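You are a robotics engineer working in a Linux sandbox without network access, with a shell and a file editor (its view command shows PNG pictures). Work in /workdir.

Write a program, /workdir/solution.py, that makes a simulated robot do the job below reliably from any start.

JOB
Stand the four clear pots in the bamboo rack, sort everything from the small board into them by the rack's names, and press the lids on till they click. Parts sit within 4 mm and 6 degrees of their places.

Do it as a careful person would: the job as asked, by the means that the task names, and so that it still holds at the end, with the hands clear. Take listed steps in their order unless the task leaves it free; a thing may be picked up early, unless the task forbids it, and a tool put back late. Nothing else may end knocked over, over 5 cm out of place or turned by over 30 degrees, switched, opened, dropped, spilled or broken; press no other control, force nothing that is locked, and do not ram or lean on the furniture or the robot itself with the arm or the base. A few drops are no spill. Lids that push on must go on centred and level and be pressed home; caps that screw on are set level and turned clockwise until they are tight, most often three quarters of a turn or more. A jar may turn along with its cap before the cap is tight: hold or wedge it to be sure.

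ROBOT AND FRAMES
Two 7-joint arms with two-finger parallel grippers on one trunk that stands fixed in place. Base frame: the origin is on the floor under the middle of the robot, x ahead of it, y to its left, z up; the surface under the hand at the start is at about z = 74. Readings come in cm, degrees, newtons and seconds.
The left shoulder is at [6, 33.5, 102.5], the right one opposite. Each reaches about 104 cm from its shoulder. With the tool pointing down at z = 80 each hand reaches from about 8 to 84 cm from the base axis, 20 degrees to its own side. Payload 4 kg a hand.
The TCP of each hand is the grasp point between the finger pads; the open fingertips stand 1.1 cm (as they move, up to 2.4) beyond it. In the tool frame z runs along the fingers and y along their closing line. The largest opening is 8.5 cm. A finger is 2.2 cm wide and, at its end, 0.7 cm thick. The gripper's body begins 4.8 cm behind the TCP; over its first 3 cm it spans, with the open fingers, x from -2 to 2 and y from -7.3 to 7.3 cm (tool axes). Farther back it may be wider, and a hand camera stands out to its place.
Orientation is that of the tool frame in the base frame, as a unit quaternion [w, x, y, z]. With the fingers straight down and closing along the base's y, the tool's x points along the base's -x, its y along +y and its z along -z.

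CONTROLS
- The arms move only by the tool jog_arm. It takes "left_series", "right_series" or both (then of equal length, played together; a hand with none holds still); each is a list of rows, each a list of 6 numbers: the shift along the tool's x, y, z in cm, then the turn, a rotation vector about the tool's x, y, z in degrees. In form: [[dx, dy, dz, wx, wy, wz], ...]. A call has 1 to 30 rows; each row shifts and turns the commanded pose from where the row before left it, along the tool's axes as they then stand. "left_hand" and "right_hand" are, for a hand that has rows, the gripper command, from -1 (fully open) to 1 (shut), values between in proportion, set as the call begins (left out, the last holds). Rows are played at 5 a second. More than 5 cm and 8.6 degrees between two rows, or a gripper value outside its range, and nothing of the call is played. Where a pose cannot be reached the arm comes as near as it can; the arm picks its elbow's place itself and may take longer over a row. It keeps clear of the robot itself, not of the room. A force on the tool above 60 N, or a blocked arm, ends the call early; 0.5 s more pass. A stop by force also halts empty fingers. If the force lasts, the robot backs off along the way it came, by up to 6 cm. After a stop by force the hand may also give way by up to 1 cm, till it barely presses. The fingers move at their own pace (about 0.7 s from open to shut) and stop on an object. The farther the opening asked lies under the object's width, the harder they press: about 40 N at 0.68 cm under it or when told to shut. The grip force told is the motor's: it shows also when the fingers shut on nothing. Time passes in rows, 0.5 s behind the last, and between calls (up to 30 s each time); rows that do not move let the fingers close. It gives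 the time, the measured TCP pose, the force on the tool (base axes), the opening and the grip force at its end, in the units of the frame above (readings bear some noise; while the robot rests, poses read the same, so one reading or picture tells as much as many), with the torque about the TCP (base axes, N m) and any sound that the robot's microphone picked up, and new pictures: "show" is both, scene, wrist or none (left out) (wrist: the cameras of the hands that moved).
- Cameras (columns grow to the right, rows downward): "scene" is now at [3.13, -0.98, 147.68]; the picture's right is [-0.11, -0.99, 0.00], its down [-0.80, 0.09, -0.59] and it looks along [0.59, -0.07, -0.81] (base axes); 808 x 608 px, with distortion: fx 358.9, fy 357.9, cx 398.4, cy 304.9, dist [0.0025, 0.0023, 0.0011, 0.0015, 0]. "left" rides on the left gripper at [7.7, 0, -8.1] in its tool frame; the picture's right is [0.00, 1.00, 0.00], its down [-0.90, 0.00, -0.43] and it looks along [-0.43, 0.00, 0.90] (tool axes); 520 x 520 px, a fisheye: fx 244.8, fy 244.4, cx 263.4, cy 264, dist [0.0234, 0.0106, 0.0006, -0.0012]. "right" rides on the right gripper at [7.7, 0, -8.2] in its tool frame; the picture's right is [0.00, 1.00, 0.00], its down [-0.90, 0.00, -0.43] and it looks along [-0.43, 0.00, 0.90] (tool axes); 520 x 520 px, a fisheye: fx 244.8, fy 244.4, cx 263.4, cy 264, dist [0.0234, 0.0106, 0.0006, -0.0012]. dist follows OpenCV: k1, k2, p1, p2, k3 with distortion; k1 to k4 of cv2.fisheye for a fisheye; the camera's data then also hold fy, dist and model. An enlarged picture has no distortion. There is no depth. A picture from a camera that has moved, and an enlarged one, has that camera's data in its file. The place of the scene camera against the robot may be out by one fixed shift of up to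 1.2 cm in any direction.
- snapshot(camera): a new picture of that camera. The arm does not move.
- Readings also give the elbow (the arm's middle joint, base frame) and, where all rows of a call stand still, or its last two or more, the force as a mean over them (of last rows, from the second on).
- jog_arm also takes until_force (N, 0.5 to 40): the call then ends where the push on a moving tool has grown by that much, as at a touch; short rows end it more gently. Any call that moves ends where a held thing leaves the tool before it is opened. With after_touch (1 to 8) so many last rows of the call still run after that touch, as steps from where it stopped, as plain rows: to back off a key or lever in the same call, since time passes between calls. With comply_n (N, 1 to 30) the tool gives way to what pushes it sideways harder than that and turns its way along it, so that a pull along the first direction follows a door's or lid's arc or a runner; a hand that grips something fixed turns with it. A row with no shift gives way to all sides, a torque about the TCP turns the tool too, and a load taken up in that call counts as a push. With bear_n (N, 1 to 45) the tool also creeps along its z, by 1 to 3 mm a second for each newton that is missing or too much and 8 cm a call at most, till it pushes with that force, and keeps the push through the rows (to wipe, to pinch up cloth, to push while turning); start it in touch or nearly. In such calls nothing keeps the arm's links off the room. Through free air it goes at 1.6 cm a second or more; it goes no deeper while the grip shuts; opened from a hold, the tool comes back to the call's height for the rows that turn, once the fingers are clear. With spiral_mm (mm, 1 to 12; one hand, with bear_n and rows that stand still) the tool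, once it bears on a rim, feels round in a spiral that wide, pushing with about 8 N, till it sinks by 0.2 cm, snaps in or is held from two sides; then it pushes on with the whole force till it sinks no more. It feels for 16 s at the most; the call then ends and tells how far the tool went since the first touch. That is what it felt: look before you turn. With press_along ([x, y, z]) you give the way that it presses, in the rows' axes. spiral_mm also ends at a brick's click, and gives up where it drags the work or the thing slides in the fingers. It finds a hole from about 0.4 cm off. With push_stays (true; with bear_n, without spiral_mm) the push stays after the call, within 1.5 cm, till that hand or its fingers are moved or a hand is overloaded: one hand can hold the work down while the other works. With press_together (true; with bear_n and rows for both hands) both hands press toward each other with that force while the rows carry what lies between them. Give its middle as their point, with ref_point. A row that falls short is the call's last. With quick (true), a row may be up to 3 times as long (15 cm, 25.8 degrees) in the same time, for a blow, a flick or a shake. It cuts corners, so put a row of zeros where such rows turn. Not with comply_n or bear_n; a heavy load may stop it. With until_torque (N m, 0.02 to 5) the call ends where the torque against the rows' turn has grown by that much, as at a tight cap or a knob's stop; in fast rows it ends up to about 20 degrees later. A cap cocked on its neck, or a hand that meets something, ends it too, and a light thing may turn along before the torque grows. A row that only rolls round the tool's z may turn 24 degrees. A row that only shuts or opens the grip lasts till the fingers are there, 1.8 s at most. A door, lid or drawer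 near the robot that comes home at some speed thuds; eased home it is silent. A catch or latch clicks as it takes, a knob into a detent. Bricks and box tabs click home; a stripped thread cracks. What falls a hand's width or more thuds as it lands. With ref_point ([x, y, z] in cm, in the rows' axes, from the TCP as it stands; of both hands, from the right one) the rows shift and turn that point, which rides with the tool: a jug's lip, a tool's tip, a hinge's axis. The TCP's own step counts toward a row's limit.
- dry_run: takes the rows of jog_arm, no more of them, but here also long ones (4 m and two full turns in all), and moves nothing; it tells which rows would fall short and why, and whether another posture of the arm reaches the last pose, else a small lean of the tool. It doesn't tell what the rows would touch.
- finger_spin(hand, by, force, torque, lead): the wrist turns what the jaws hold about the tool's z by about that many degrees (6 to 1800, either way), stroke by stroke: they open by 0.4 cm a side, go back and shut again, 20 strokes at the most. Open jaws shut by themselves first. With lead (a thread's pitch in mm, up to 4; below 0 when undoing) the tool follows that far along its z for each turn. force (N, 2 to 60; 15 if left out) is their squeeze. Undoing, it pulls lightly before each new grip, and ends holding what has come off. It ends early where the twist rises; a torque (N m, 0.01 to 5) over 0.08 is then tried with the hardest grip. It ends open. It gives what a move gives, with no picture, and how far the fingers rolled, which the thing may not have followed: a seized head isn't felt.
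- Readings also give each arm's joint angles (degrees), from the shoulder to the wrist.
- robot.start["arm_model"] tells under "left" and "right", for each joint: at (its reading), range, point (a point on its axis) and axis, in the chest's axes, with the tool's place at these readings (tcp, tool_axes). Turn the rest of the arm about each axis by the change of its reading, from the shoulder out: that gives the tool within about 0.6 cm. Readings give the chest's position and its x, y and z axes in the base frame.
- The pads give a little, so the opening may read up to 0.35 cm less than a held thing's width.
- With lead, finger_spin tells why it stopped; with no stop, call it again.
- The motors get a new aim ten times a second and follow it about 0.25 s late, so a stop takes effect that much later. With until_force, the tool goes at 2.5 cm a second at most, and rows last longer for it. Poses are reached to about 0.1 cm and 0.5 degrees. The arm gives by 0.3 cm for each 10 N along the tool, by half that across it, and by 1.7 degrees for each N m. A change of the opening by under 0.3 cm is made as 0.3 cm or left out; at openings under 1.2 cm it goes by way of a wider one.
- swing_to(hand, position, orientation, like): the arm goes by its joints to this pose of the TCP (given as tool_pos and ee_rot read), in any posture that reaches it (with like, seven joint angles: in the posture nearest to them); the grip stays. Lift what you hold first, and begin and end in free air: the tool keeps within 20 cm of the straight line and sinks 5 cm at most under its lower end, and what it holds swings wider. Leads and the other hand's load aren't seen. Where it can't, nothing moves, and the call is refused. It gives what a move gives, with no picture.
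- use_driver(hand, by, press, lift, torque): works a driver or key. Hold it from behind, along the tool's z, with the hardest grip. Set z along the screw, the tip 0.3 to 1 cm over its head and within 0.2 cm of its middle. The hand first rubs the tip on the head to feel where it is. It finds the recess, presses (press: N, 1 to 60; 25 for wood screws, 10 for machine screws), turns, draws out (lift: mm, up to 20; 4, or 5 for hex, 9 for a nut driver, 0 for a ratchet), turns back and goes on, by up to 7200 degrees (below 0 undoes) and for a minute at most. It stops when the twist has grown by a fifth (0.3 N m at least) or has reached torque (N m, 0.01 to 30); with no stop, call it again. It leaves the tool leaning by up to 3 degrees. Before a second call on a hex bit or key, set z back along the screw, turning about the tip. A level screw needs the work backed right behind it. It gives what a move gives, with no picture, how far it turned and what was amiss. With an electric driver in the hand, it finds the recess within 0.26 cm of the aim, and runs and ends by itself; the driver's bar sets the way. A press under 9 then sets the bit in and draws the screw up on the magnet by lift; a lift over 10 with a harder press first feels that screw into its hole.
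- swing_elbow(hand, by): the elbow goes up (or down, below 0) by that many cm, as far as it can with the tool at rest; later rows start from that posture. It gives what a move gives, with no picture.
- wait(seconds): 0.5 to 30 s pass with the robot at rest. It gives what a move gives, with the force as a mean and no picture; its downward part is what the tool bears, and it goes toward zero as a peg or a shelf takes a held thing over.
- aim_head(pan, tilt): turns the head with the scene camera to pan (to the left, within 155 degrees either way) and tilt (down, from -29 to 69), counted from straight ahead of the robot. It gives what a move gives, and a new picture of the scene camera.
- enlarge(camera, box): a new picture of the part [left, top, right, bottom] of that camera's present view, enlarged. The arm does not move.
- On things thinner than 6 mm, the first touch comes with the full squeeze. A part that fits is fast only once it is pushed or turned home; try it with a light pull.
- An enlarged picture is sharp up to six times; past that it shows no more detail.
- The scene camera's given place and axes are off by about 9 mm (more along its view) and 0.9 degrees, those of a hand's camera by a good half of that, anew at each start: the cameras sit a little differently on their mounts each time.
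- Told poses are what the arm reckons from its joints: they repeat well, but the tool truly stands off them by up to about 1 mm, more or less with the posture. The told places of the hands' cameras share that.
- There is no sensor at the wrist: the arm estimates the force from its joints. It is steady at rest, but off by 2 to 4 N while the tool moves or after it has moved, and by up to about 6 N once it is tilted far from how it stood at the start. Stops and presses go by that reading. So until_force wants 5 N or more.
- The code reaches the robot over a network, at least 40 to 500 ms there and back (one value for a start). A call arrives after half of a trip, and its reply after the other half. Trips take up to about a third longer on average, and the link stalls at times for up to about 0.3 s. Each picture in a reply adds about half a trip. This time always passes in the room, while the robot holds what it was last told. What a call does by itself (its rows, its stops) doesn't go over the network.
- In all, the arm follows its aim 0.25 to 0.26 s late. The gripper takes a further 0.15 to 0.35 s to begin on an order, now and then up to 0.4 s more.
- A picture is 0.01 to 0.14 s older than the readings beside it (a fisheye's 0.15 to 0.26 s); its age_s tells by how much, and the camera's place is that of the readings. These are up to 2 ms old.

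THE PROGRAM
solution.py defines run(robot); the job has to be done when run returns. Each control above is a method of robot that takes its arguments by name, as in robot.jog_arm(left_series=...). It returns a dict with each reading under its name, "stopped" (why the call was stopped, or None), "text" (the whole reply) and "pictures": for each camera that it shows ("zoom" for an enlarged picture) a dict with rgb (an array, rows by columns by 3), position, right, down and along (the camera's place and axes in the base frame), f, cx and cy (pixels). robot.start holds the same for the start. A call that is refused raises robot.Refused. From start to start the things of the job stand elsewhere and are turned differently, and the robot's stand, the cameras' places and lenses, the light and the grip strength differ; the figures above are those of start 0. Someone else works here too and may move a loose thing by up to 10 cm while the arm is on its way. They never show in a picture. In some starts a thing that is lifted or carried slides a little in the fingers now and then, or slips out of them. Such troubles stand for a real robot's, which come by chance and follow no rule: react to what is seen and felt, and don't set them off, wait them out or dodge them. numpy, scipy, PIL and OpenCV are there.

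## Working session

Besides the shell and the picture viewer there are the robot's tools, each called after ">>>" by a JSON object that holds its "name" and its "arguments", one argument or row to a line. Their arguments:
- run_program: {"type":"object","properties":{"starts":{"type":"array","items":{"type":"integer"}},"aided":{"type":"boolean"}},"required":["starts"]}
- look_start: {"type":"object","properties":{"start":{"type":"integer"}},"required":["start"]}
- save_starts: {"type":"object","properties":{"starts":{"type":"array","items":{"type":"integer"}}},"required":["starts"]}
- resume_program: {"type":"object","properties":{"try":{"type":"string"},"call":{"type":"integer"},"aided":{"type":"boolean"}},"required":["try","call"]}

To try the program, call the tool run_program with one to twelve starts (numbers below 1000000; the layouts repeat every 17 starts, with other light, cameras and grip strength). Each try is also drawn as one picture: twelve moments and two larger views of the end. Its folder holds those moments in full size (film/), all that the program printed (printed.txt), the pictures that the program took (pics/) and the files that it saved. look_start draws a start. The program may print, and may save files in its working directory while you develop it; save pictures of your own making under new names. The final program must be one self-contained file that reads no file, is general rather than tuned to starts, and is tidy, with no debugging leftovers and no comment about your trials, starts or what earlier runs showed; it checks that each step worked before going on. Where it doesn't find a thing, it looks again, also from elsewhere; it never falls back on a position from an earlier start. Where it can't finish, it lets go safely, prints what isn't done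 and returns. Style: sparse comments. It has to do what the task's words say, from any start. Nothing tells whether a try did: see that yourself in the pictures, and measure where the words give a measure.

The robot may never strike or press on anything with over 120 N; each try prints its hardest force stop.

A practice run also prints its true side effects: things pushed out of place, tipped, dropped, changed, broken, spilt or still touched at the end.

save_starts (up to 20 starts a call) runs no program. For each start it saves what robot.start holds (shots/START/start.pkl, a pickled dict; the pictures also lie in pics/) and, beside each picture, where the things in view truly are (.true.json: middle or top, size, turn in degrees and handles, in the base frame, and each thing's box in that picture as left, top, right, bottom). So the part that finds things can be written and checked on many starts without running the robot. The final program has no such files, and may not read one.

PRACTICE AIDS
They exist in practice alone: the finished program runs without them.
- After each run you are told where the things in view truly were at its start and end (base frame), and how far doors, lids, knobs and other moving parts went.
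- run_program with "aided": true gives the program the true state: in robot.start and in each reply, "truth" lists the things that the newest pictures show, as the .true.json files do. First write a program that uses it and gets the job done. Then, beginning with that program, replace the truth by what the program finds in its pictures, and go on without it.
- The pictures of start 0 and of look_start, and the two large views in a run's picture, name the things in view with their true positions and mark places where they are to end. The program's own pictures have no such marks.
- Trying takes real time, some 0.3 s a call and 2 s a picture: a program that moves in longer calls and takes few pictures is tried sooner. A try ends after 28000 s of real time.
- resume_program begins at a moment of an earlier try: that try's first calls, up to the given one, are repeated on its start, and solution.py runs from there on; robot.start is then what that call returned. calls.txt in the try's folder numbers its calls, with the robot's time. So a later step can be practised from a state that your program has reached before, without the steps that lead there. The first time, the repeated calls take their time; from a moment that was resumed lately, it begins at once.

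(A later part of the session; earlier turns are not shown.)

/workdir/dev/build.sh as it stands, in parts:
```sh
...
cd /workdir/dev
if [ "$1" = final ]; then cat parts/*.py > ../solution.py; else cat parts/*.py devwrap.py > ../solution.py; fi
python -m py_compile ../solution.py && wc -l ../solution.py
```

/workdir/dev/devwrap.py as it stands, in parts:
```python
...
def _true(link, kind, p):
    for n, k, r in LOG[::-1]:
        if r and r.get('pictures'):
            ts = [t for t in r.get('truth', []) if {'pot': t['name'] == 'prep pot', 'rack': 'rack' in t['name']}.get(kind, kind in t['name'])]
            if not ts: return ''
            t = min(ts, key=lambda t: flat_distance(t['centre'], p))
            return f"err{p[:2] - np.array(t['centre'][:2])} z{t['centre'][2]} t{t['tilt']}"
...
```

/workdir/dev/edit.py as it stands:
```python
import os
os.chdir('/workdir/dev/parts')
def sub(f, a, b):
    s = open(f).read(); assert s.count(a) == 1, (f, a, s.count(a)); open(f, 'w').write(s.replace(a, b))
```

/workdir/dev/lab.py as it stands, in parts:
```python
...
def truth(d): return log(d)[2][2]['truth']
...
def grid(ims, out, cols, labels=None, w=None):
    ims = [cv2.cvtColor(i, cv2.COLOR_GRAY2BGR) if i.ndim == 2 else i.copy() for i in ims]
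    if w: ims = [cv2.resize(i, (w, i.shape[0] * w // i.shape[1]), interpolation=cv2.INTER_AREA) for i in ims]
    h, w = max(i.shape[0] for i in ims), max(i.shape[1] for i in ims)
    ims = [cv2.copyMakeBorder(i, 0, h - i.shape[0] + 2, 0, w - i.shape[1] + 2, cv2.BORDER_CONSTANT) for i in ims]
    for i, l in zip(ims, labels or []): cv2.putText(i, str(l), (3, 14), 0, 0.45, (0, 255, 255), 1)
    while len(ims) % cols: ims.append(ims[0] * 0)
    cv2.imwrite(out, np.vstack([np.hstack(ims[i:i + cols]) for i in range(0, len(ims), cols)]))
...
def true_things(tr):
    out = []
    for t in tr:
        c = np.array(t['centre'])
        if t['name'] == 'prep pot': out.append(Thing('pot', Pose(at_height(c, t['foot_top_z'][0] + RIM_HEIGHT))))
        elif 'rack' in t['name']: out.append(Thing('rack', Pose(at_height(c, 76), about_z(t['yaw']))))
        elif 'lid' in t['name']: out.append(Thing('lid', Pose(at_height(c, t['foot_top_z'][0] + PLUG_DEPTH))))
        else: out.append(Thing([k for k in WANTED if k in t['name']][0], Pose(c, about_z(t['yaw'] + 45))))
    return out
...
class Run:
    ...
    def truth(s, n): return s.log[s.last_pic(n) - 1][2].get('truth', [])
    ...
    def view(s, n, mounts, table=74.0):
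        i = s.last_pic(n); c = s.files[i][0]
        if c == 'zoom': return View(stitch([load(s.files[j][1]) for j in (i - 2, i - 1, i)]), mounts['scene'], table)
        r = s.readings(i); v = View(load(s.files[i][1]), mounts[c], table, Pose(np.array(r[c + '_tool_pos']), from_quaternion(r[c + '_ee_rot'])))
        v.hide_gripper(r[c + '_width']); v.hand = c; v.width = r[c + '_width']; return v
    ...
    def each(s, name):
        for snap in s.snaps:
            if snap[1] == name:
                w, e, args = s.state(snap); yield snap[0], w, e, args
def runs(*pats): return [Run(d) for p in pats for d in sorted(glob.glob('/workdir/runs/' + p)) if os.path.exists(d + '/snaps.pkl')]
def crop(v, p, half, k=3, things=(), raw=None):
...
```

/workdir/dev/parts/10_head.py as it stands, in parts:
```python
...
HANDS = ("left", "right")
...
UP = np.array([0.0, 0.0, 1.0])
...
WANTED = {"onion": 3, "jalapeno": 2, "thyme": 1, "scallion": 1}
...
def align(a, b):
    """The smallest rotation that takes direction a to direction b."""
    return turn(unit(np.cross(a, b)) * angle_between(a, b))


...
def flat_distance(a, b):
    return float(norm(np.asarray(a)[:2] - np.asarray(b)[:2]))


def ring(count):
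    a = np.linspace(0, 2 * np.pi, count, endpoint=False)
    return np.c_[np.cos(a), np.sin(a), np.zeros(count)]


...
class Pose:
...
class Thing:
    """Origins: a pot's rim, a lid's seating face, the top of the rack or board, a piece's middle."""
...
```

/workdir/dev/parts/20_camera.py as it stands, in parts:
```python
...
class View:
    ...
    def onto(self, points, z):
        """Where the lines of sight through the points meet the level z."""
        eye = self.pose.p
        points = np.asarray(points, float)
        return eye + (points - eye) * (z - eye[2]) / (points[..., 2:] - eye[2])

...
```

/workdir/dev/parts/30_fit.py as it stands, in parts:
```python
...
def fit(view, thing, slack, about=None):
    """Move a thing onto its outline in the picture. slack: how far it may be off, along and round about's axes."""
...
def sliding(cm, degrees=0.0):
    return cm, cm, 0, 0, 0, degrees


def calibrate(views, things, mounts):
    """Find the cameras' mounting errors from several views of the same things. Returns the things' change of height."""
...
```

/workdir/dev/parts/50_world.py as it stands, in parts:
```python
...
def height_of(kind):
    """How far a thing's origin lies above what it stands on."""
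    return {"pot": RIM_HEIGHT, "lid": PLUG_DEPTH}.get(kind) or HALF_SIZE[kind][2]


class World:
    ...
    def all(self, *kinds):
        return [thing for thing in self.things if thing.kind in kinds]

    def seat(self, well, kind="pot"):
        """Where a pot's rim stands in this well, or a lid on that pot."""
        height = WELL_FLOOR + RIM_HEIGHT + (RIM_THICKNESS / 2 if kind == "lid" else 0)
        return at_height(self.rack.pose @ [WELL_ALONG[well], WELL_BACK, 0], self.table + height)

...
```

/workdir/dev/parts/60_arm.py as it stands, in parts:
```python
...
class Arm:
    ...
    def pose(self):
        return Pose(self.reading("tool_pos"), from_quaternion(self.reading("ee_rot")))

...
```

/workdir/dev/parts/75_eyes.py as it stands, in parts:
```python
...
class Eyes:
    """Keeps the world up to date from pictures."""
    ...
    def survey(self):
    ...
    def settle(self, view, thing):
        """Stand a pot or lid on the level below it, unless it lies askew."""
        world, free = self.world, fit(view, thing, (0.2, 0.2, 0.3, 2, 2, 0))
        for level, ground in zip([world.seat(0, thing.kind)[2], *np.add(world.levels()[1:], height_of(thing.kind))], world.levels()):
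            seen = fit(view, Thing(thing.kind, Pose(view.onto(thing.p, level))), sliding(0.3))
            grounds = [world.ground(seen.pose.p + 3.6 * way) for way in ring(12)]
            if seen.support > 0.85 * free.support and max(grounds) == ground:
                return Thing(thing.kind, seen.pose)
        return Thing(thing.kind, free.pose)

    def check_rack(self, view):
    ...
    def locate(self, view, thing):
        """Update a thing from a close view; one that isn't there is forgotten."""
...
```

View /workdir/dev/m0.png

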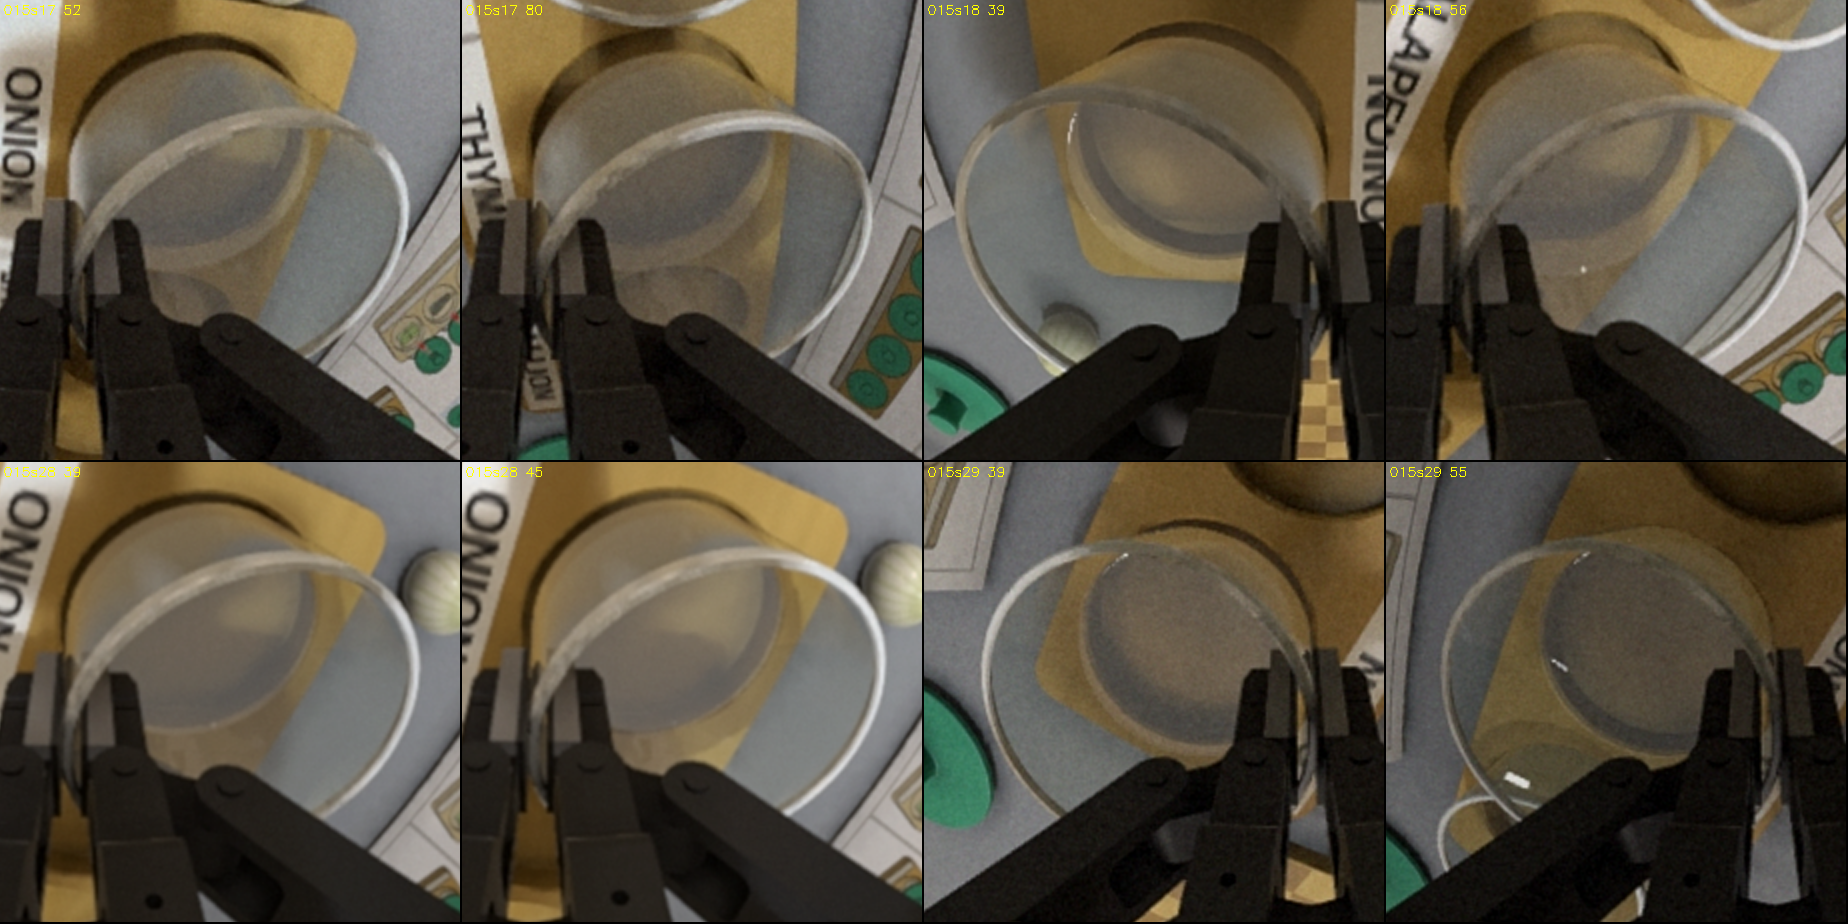

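```bash
cd /workdir/dev && cat > t11.py <<'EOF'
from lab import *
import builtins
def calib_inputs(r):
    snaps=[s for s in r.snaps if s[1]=='survey']
    w=World(); e=Eyes(None,w); e.overview=lambda: r.view(min(i for i,(c,f) in r.files.items() if c=='zoom')+2,e.mounts)
    sv=e.survey()
    hv=[r.view(i,e.mounts) for i,(c,f) in r.files.items() if c in HANDS and i<=snaps[1][0]]
    return w,e,[sv]+hv
if __name__=='__main__':
  for r in runs(sys.argv[1]):
    w,e,views=calib_inputs(r); T=true_things(r.truth(8))
    things=[w.rack,*w.all('pot')]
    err=lambda: [ (t.p-min((u for u in T if u.kind==t.kind),key=lambda u:flat_distance(u.p,t.p)).p) for t in things]
    print(r.name,np.array(err()).round(1).tolist())
    for v in views:
        f=[fit(v,t,(1,1,.5,.5,.5,1)) for t in things]
        print('  ',' '.join(f'{x.support:.2f}/{x.shown:.2f}{(x.pose.p-t.p).round(1)}' for x,t in zip(f,things)))
    print(calibrate(views,things,e.mounts),np.array(err()).round(1).tolist())
EOF
python t11.py '015_start28'; for s in 18 29; do grep -E 'learn|survey' ../runs/015_start$s/notes.txt | head -3 | cut -c1-420; done
```

```text
015s28 [[0.7, -1.0, 0.0], [-0.5, -0.5, 1.1], [-0.4, -0.6, 1.3], [-0.3, -0.7, 1.4], [-0.1, -0.9, 1.5]]
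   0.89/1.00[-1.3  0.3  1.9] 1.00/1.00[-0.1 -0.   0.1] 1.00/1.00[-0.1  0.   0.1] 1.00/1.00[-0.1  0.   0.2] 0.99/1.00[-0.1  0.1  0.2]
   0.75/0.64[-1.5  0.4  0.5] 0.98/1.00[-0.2  0.2 -0.6] 0.98/0.82[-0.4  0.2 -0.8] 0.00/0.00[0. 0. 0.] 0.00/0.00[0. 0. 0.]
   0.87/0.49[-0.7  0.3  0.5] 0.93/1.00[ 0.5  0.1 -0.7] 0.99/1.00[ 0.4  0.2 -0.8] 0.99/0.29[ 0.3  0.5 -0.3] 0.00/0.00[0. 0. 0.]
   0.84/1.00[-0.2  1.1  0.5] 0.96/1.00[ 1.1  0.9 -0.5] 0.96/1.00[ 0.9  1.  -0.9] 0.93/1.00[ 0.7  1.  -1.1] 0.92/1.00[ 0.4  1.  -1.4]
   0.81/0.81[-0.5  0.6  0.7] 0.00/0.00[0. 0. 0.] 0.94/1.00[ 0.6  0.4 -0.6] 0.97/1.00[ 0.4  0.5 -0.8] 0.97/1.00[ 0.2  0.6 -0.9]
   0.73/0.91[-1.1  1.  -0.2] 0.00/0.00[0. 0. 0.] 0.94/1.00[-0.   0.7 -1.2] 0.97/1.00[-0.2  0.8 -1.6] 0.96/1.00[-0.3  1.  -1.9]
   0.83/0.65[-1.   1.3 -0.1] 0.61/0.17[ 0.5  0.2 -0. ] 0.97/1.00[ 0.1  1.  -1.3] 0.94/1.00[-0.1  1.1 -1.7] 0.90/1.00[-0.2  1.1 -1.9]
   0.80/1.00[-0.4  1.2 -0.2] 0.95/1.00[ 0.7  0.8 -1.2] 0.90/1.00[ 0.6  1.  -1.4] 0.95/1.00[ 0.5  1.1 -1.6] 0.93/1.00[ 0.4  1.2 -1.7]
   0.77/0.55[-0.8  1.4 -0.1] 0.97/1.00[ 0.4  1.1 -1.1] 0.91/1.00[ 0.2  1.2 -1.4] 0.90/0.23[ 0.2  2.  -0.3] 0.00/0.00[0. 0. 0.]
(np.float64(-1.2181324544136518), np.float64(0.45847162336649205), 36) [[0.1, 0.0, -1.2], [-0.2, 0.2, -0.1], [-0.0, 0.2, 0.1], [-0.0, 0.2, 0.2], [-0.1, 0.1, 0.3]]
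[8] survey () -> view table 74.00 rack@[65.77 -6.47 76.  ]yaw-91 err[ 0.27 -0.67] z75.0 t0; pot@[ 47.47 -26.74  79.3 ]tilt0 err[ 0.47 -0.44] z76.7 t0; pot@[ 49.28 -14.62  79.3 ]tilt0 err[ 0.58 -0.62] z76.7 t0; pot@[51.38 -2.82 79.3 ]tilt0 err[ 0.58 -0.62] z76.7 t0; pot@[51.57  8.9  79.3 ]tilt0 err[ 0.77 -0.7 ] z76.7 t0; lid@[ 48.44 -40.01  74.59]tilt3 err[ 0.24 -0.31] z75.6 t0; lid@[ 82.76 -36.86  76.69]tilt4 err[-3.
[26] learn_cameras () ->  {'scene': array([-1.38,  1.96, -0.98,  1.15,  0.44, -0.3 ]), 'left': array([-0.1 ,  0.4 ,  0.8 , -0.  , -0.06,  0.46]), 'right': array([ 0.02, -0.  ,  0.13,  0.12, -0.28,  1.03])}
[30] survey () -> view table 74.16 rack@[65.52 -5.82 76.16]yaw-90 err[ 0.02 -0.02] z75.0 t0; pot@[ 46.99 -26.22  79.46]tilt0 err[-0.01  0.08] z76.7 t0; pot@[ 48.77 -14.    79.46]tilt0 err[ 0.07 -0.  ] z76.7 t0; pot@[50.84 -2.14 79.46]tilt0 err[0.04 0.06] z76.7 t0; pot@[50.97  9.62 79.46]tilt0 err[0.17 0.02] z76.7 t0; lid@[ 48.11 -39.7   74.76]tilt0 err[-0.09  0.  ] z75.6 t0; lid@[ 63.05 -40.38  74.76]tilt0 err[-0.05 
[8] survey () -> view table 74.00 rack@[73.05 -3.69 76.  ]yaw-90 err[-0.65  1.31] z75.0 t0; pot@[ 53.31 -26.91  79.3 ]tilt0 err[-0.19  1.29] z76.7 t0; pot@[55.14 -0.1  79.3 ]tilt0 err[-0.36  1.1 ] z76.7 t0; pot@[52.63 12.17 79.3 ]tilt0 err[-0.37  0.97] z76.7 t0; pot@[ 57.99 -12.49  79.3 ]tilt0 err[-0.31  1.21] z76.7 t0; lid@[ 52.99 -42.76  74.6 ]tilt0 err[-0.21  1.44] z75.6 t0; lid@[82.13 25.97 76.71]tilt3 err[-3.57 
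[26] learn_cameras () ->  {'scene': array([ 0.55,  0.54, -0.62,  0.56,  0.35,  0.3 ]), 'left': array([-0.02,  0.09, -0.62,  0.2 ,  0.38,  1.04]), 'right': array([0.16, 0.35, 0.2 , 0.43, 0.21, 0.19])}
[30] survey () -> view table 73.97 rack@[73.65 -4.96 75.97]yaw-91 err[-0.05  0.04] z75.0 t0; pot@[ 58.3  -13.69  79.27]tilt0 err[0.   0.01] z76.7 t0; pot@[ 53.45 -28.21  79.27]tilt0 err[-0.05 -0.01] z76.7 t0; pot@[55.49 -1.16 79.27]tilt0 err[-0.01  0.04] z76.7 t0; pot@[53.03 11.25 79.27]tilt0 err[0.03 0.05] z76.7 t0; lid@[ 53.11 -44.19  74.57]tilt0 err[-0.09  0.01] z75.6 t0; lid@[ 67.95 -35.45  74.57]tilt0 err[-0.05 
```

```bash
cd /workdir/dev && python - <<'EOF'
from edit import *
sub('75_eyes.py', '''        world, free = self.world, fit(view, thing, (0.2, 0.2, 0.3, 2, 2, 0))
        for level, ground in zip([world.seat(0, thing.kind)[2], *np.add(world.levels()[1:], height_of(thing.kind))], world.levels()):
            seen = fit(view, Thing(thing.kind, Pose(view.onto(thing.p, level))), sliding(0.3))
            grounds = [world.ground(seen.pose.p + 3.6 * way) for way in ring(12)]
            if seen.support > 0.85 * free.support and max(grounds) == ground:
                return Thing(thing.kind, seen.pose)
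        return Thing(thing.kind, free.pose)
''', '''        world, sight = self.world, view.pose.p - thing.p
        free, doubt = fit(view, thing, (0.2, 0.2, 0.3, 2, 2, 0)), 0.1 + 0.01 * norm(sight)
        levels = [world.seat(0, thing.kind)[2], *np.add(world.levels()[1:], height_of(thing.kind))]
        for level, ground in zip(levels, world.levels()):
            p = view.onto(free.pose.p, level)
            if max(world.ground(p + 3.4 * way) for way in ring(12)) == ground:
                seen = fit(view, Thing(thing.kind, Pose(p)), (0.3, 0.3, doubt, 0, 0, 0), Pose(p, align(UP, sight)))
                if seen.support > 0.8 * free.support and abs(seen.pose.p[2] - level) < 3 * doubt:
                    return Thing(thing.kind, Pose(view.onto(seen.pose.p, level)))
        return Thing(thing.kind, free.pose)
''')
EOF
cat > t12.py <<'EOF'
from lab import *
kinds=sys.argv[1].split(','); ims=[];L=[];E=[]
for r in runs(*sys.argv[2:]):
    for n,w,e,a in r.each('locate'):
        k,p,R=a[0]
        if k not in kinds or abs(w.table-74)>0.5: continue
        v=r.view(n,e.mounts,w.table); t=min(w.all(k),key=lambda t:norm(t.p-p)); t0=Thing(k,t.pose)
        T=[u for u in true_things(r.truth(n)) if u.kind==k]; u=min(T,key=lambda u:flat_distance(u.p,p)) if T else t0
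        try: e.locate(v,t); err=t.p-u.p; ok=True
        except Setback: ok=False; err=t0.p-u.p
        if ok: E.append(err)
        if not ok or norm(err[:2])>float(os.environ.get('TOL',0.35)):
            ims.append(crop(v,u.p,80,3,[([t0],(255,0,0))]+[([t],(0,0,255))]*ok)); L.append(f'{r.name} {n} {"" if ok else "LOST"} {err.round(1)}')
E=np.array(E); print(len(E),'found; rms',np.sqrt((E**2).mean(0)),'median',np.median(np.abs(E),axis=0),len(ims),'shown')
if ims: grid(ims[:24],'m0.png',6 if len(ims)>12 else 4,L,w=320 if len(ims)>12 else 440)
EOF
python t12.py pot,lid '015*'
```

```text
Traceback (most recent call last):
  File "/workdir/dev/t12.py", line 8, in <module>
    T=[u for u in true_things(r.truth(n)) if u.kind==k]; u=min(T,key=lambda u:flat_distance(u.p,p)) if T else t0
                  ~~~~~~~~~~~^^^^^^^^^^^^
  File "/workdir/dev/lab.py", line 43, in true_things
    else: out.append(Thing([k for k in WANTED if k in t['name']][0], Pose(c, about_z(t['yaw'] + 45))))
                           ~~~~~~~~~~~~~~~~~~~~~~~~~~~~~~~~~~~~~^^^
IndexError: list index out of range
```

View /workdir/dev/m0.png

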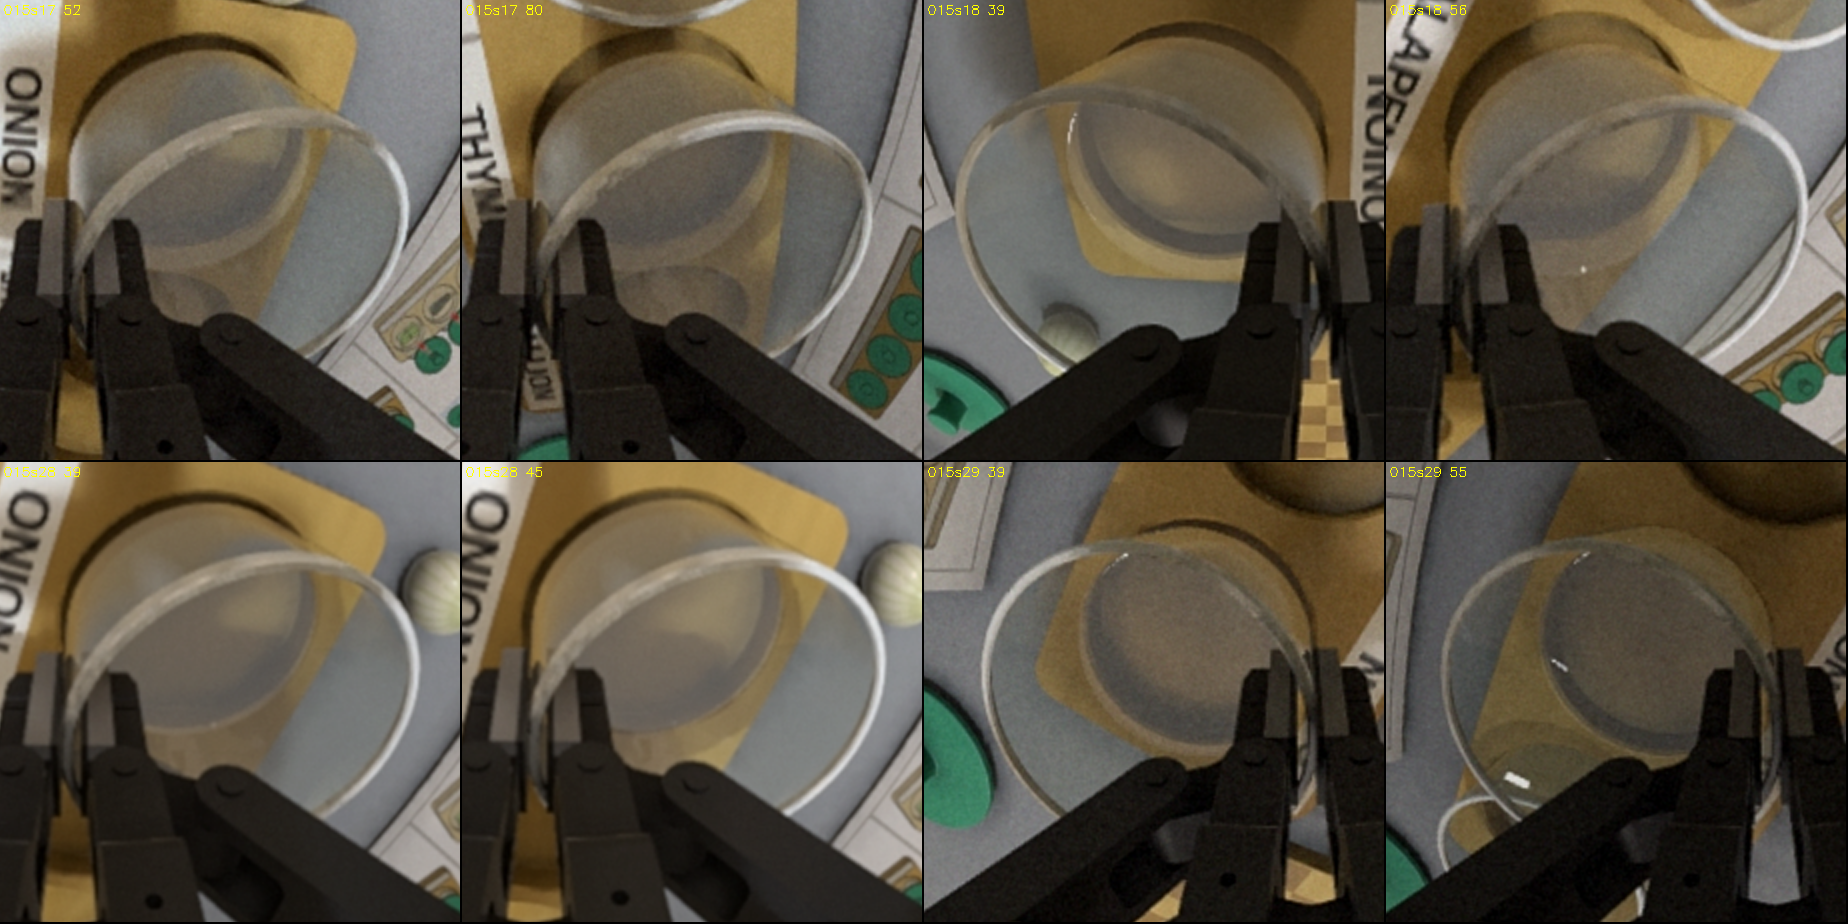

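```bash
cd /workdir/dev && python - <<'EOF'
s=open('lab.py').read()
s=s.replace("""        c = np.array(t['centre'])
        if t['name'] == 'prep pot'""","""        c = np.array(t['centre'])
        if 'pizza' in t['name'] or not any(k in t['name'] for k in ('pot', 'rack', *WANTED)): continue
        if t['name'] == 'prep pot'""")
open('lab.py','w').write(s)
s=open('devwrap.py').read()
s=s.replace("""if {'pot': t['name'] == 'prep pot', 'rack'""","""if {'pot': t['name'] == 'prep pot', 'lid': 'pot lid' in t['name'], 'rack'""")
open('devwrap.py','w').write(s)
EOF
python t12.py pot,lid '015*'
```

```text
66 found; rms [0.1  0.11 0.2 ] median [0.07 0.06 0.03] 11 shown
```

View /workdir/dev/m0.png

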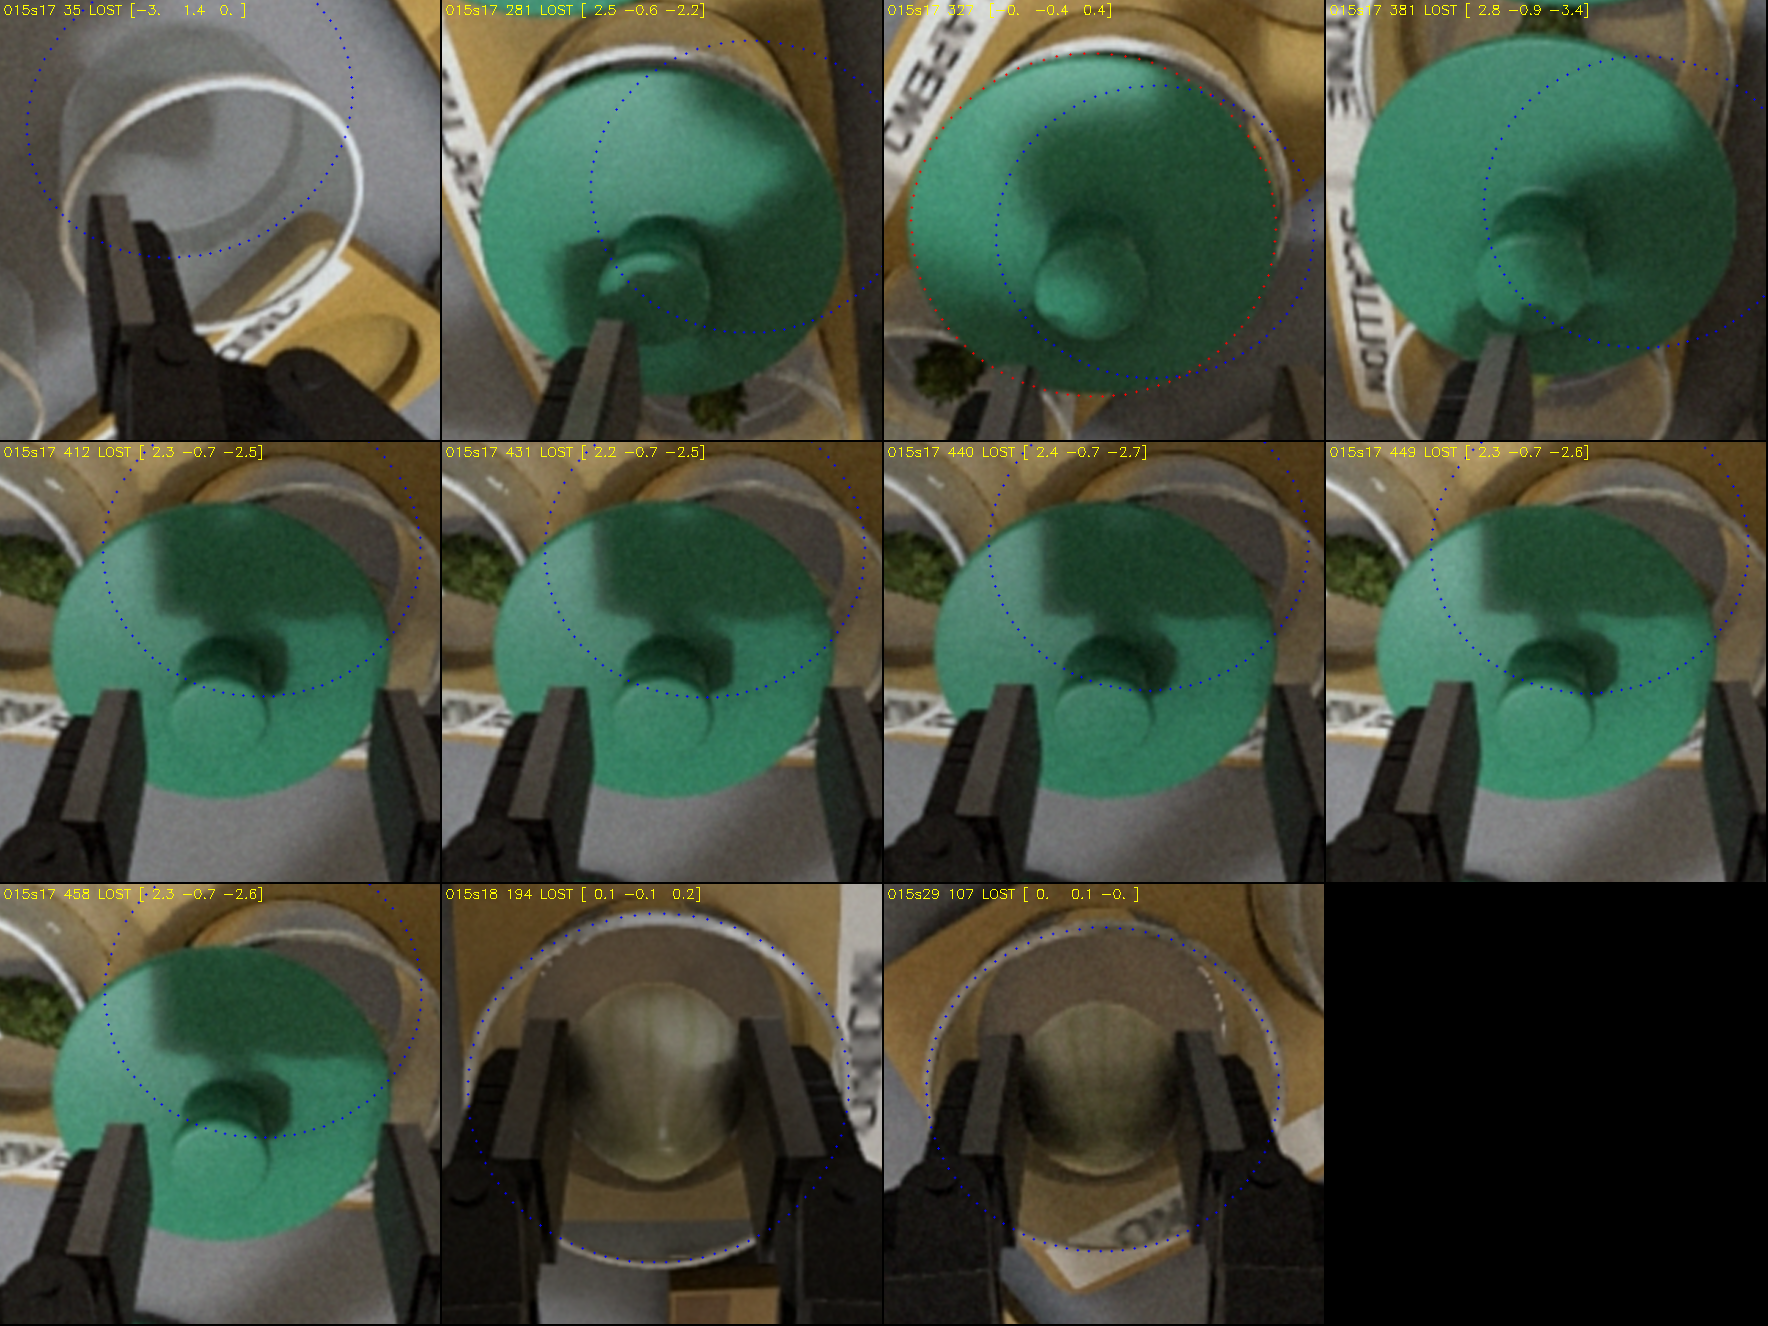

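```bash
cd /workdir/runs/015_start17; grep -E 'lid|rack' notes.txt | grep -v choose | awk -F'[][]' '$2>255' | cut -c1-210 | head -32
```

```text
[260] check_grip (load(lid [0.05 0.   2.98])) ->  lid@[61.03 -8.03 83.55]tilt0 err[-0.07 -0.13] z84.7 t0
[260] find_seat (1, load(lid [-0.04 -0.04  3.1 ])) -> [61.08 -8.91 80.06] rack err[ 0.09 -1.29] z75.0 t0 pot err[-0.02 -1.21] z77.3 t0
[262] check_grip (load(lid [-0.04 -0.04  3.1 ])) ->  lid@[61.09 -8.88 83.65]tilt0 err[-0.11 -0.18] z84.8 t0
[262] find_seat (1, load(lid [-0.02 -0.06  3.16])) -> [61.04 -8.67 80.06] rack err[ 0.05 -1.06] z75.0 t0 pot err[-0.06 -0.97] z77.3 t0
[264] check_grip (load(lid [-0.02 -0.06  3.16])) ->  lid@[61.   -8.69 83.73]tilt0 err[-0.1  -0.19] z84.9 t0
[264] find_seat (1, load(lid [-0.04 -0.06  3.15])) -> [61.06 -8.73 80.06] rack err[ 0.07 -1.11] z75.0 t0 pot err[-0.04 -1.03] z77.3 t0
[272] locate (lid@[61.36 -8.35 80.12]tilt0) ->  lid@[61.33 -8.63 80.22]tilt6 err[-0.07 -0.23] z81.4 t7
[272] do (lid, 1) SETBACK the lid did not click home
[279] survey () -> view table 74.01 rack@[ 60.82 -13.01  76.01]yaw-80 err[-0.18 -0.11] z75.0 t0; pot@[59.23  2.21 79.91]tilt0 err[-0.47 -0.09] z77.3 t0; pot@[60.89 -7.73 79.91]tilt0 err[-0.41  0.07] z77.3 t0; p
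[281] locate (lid@[63.9  -9.   77.35]tilt7) SETBACK the lid is not where it was seen
[281] do (lid, 1) SETBACK the lid is not where it was seen
[288] survey () -> view table 74.01 rack@[ 60.82 -13.    76.01]yaw-80 err[-0.18 -0.1 ] z75.0 t0; pot@[59.23  2.22 79.91]tilt0 err[-0.47 -0.08] z77.3 t0; pot@[60.89 -7.72 79.91]tilt0 err[-0.41  0.08] z77.3 t0; p
[290] locate (lid@[ 61.88 -44.42  74.61]tilt0) ->  lid@[ 61.75 -44.34  74.61]tilt0 err[-0.15 -0.04] z75.6 t0
[296] check_grip (load(lid [0.01 0.   2.9 ])) ->  lid@[60.89 -7.81 83.5 ]tilt1 err[-0.11 -0.11] z84.6 t0
[296] find_seat (1, load(lid [ 0.   -0.06  3.02])) -> [62.01 -8.1  80.06] rack err[ 0.82 -5.78] z75.0 t0 pot err[-0.99  4.4 ] z77.3 t0
[298] check_grip (load(lid [ 0.   -0.06  3.02])) ->  lid@[61.96 -8.14 83.68]tilt0 err[-0.14 -0.14] z84.8 t0
[298] find_seat (1, load(lid [-0.06 -0.09  3.02])) -> [61.96 -7.89 80.06] rack err[ 0.77 -5.58] z75.0 t0 pot err[-1.04  4.61] z77.3 t0
[300] check_grip (load(lid [-0.06 -0.09  3.02])) ->  lid@[62.03 -7.89 83.71]tilt0 err[-0.07 -0.19] z84.9 t0
[300] find_seat (1, load(lid [-0.06 -0.06  3.06])) -> [62.01 -7.95 80.06] rack err[ 0.82 -5.64] z75.0 t0 pot err[-0.99  4.55] z77.3 t0
[302] do (lid, 1) SETBACK the lid does not come down on its pot
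[314] survey () -> view table 74.01 rack@[ 61.78 -12.75  76.01]yaw-80 err[ 0.68 -5.25] z75.0 t0; pot@[60.2   2.47 79.91]tilt0 err[-1.1   4.67] z77.3 t0; pot@[61.86 -7.47 79.91]tilt0 err[-1.14  5.03] z77.3 t0; p
[316] locate (lid@[60.73  7.84 78.55]tilt1) ->  lid@[59.6   7.62 79.82]tilt1 err[-0.2  -0.08] z81.1 t0
[324] do (lid, 1) ->  
[327] locate (lid@[63.54 -3.11 77.67]tilt7) ->  lid@[61.39 -3.15 79.94]tilt11 err[-0.01 -0.35] z81.4 t7
[329] locate (lid@[61.39 -3.15 79.94]tilt11) ->  lid@[61.33 -3.07 80.14]tilt7 err[-0.07 -0.27] z81.4 t7
[335] check_grip (load(lid [-0.35 -0.    3.21])) ->  lid@[61.94 -7.42 83.79]tilt1 err[-0.16 -0.12] z85.0 t1
[335] find_seat (1, load(lid [-0.21 -0.09  3.16])) -> [61.87 -7.22 80.06] rack err[ 0.67 -5.  ] z75.0 t0 pot err[ 0.67 -5.02] z77.3 t0
[337] check_grip (load(lid [-0.21 -0.09  3.16])) ->  lid@[61.91 -7.28 83.68]tilt1 err[-0.09 -0.18] z84.9 t1
[337] find_seat (1, load(lid [-0.26 -0.09  3.12])) -> [61.7  -6.36 80.06] rack err[ 0.5  -4.15] z75.0 t0 pot err[ 0.5  -4.16] z77.3 t0
[339] check_grip (load(lid [-0.26 -0.09  3.12])) ->  lid@[61.65 -6.32 83.73]tilt0 err[-0.15 -0.12] z84.9 t1
[339] find_seat (1, load(lid [-0.25 -0.06  3.16])) -> [61.65 -5.97 80.06] rack err[ 0.45 -3.75] z75.0 t0 pot err[ 0.45 -3.77] z77.3 t0
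[341] check_grip (load(lid [-0.25 -0.06  3.16])) ->  lid@[61.64 -6.02 83.69]tilt0 err[-0.16 -0.12] z84.9 t0
```

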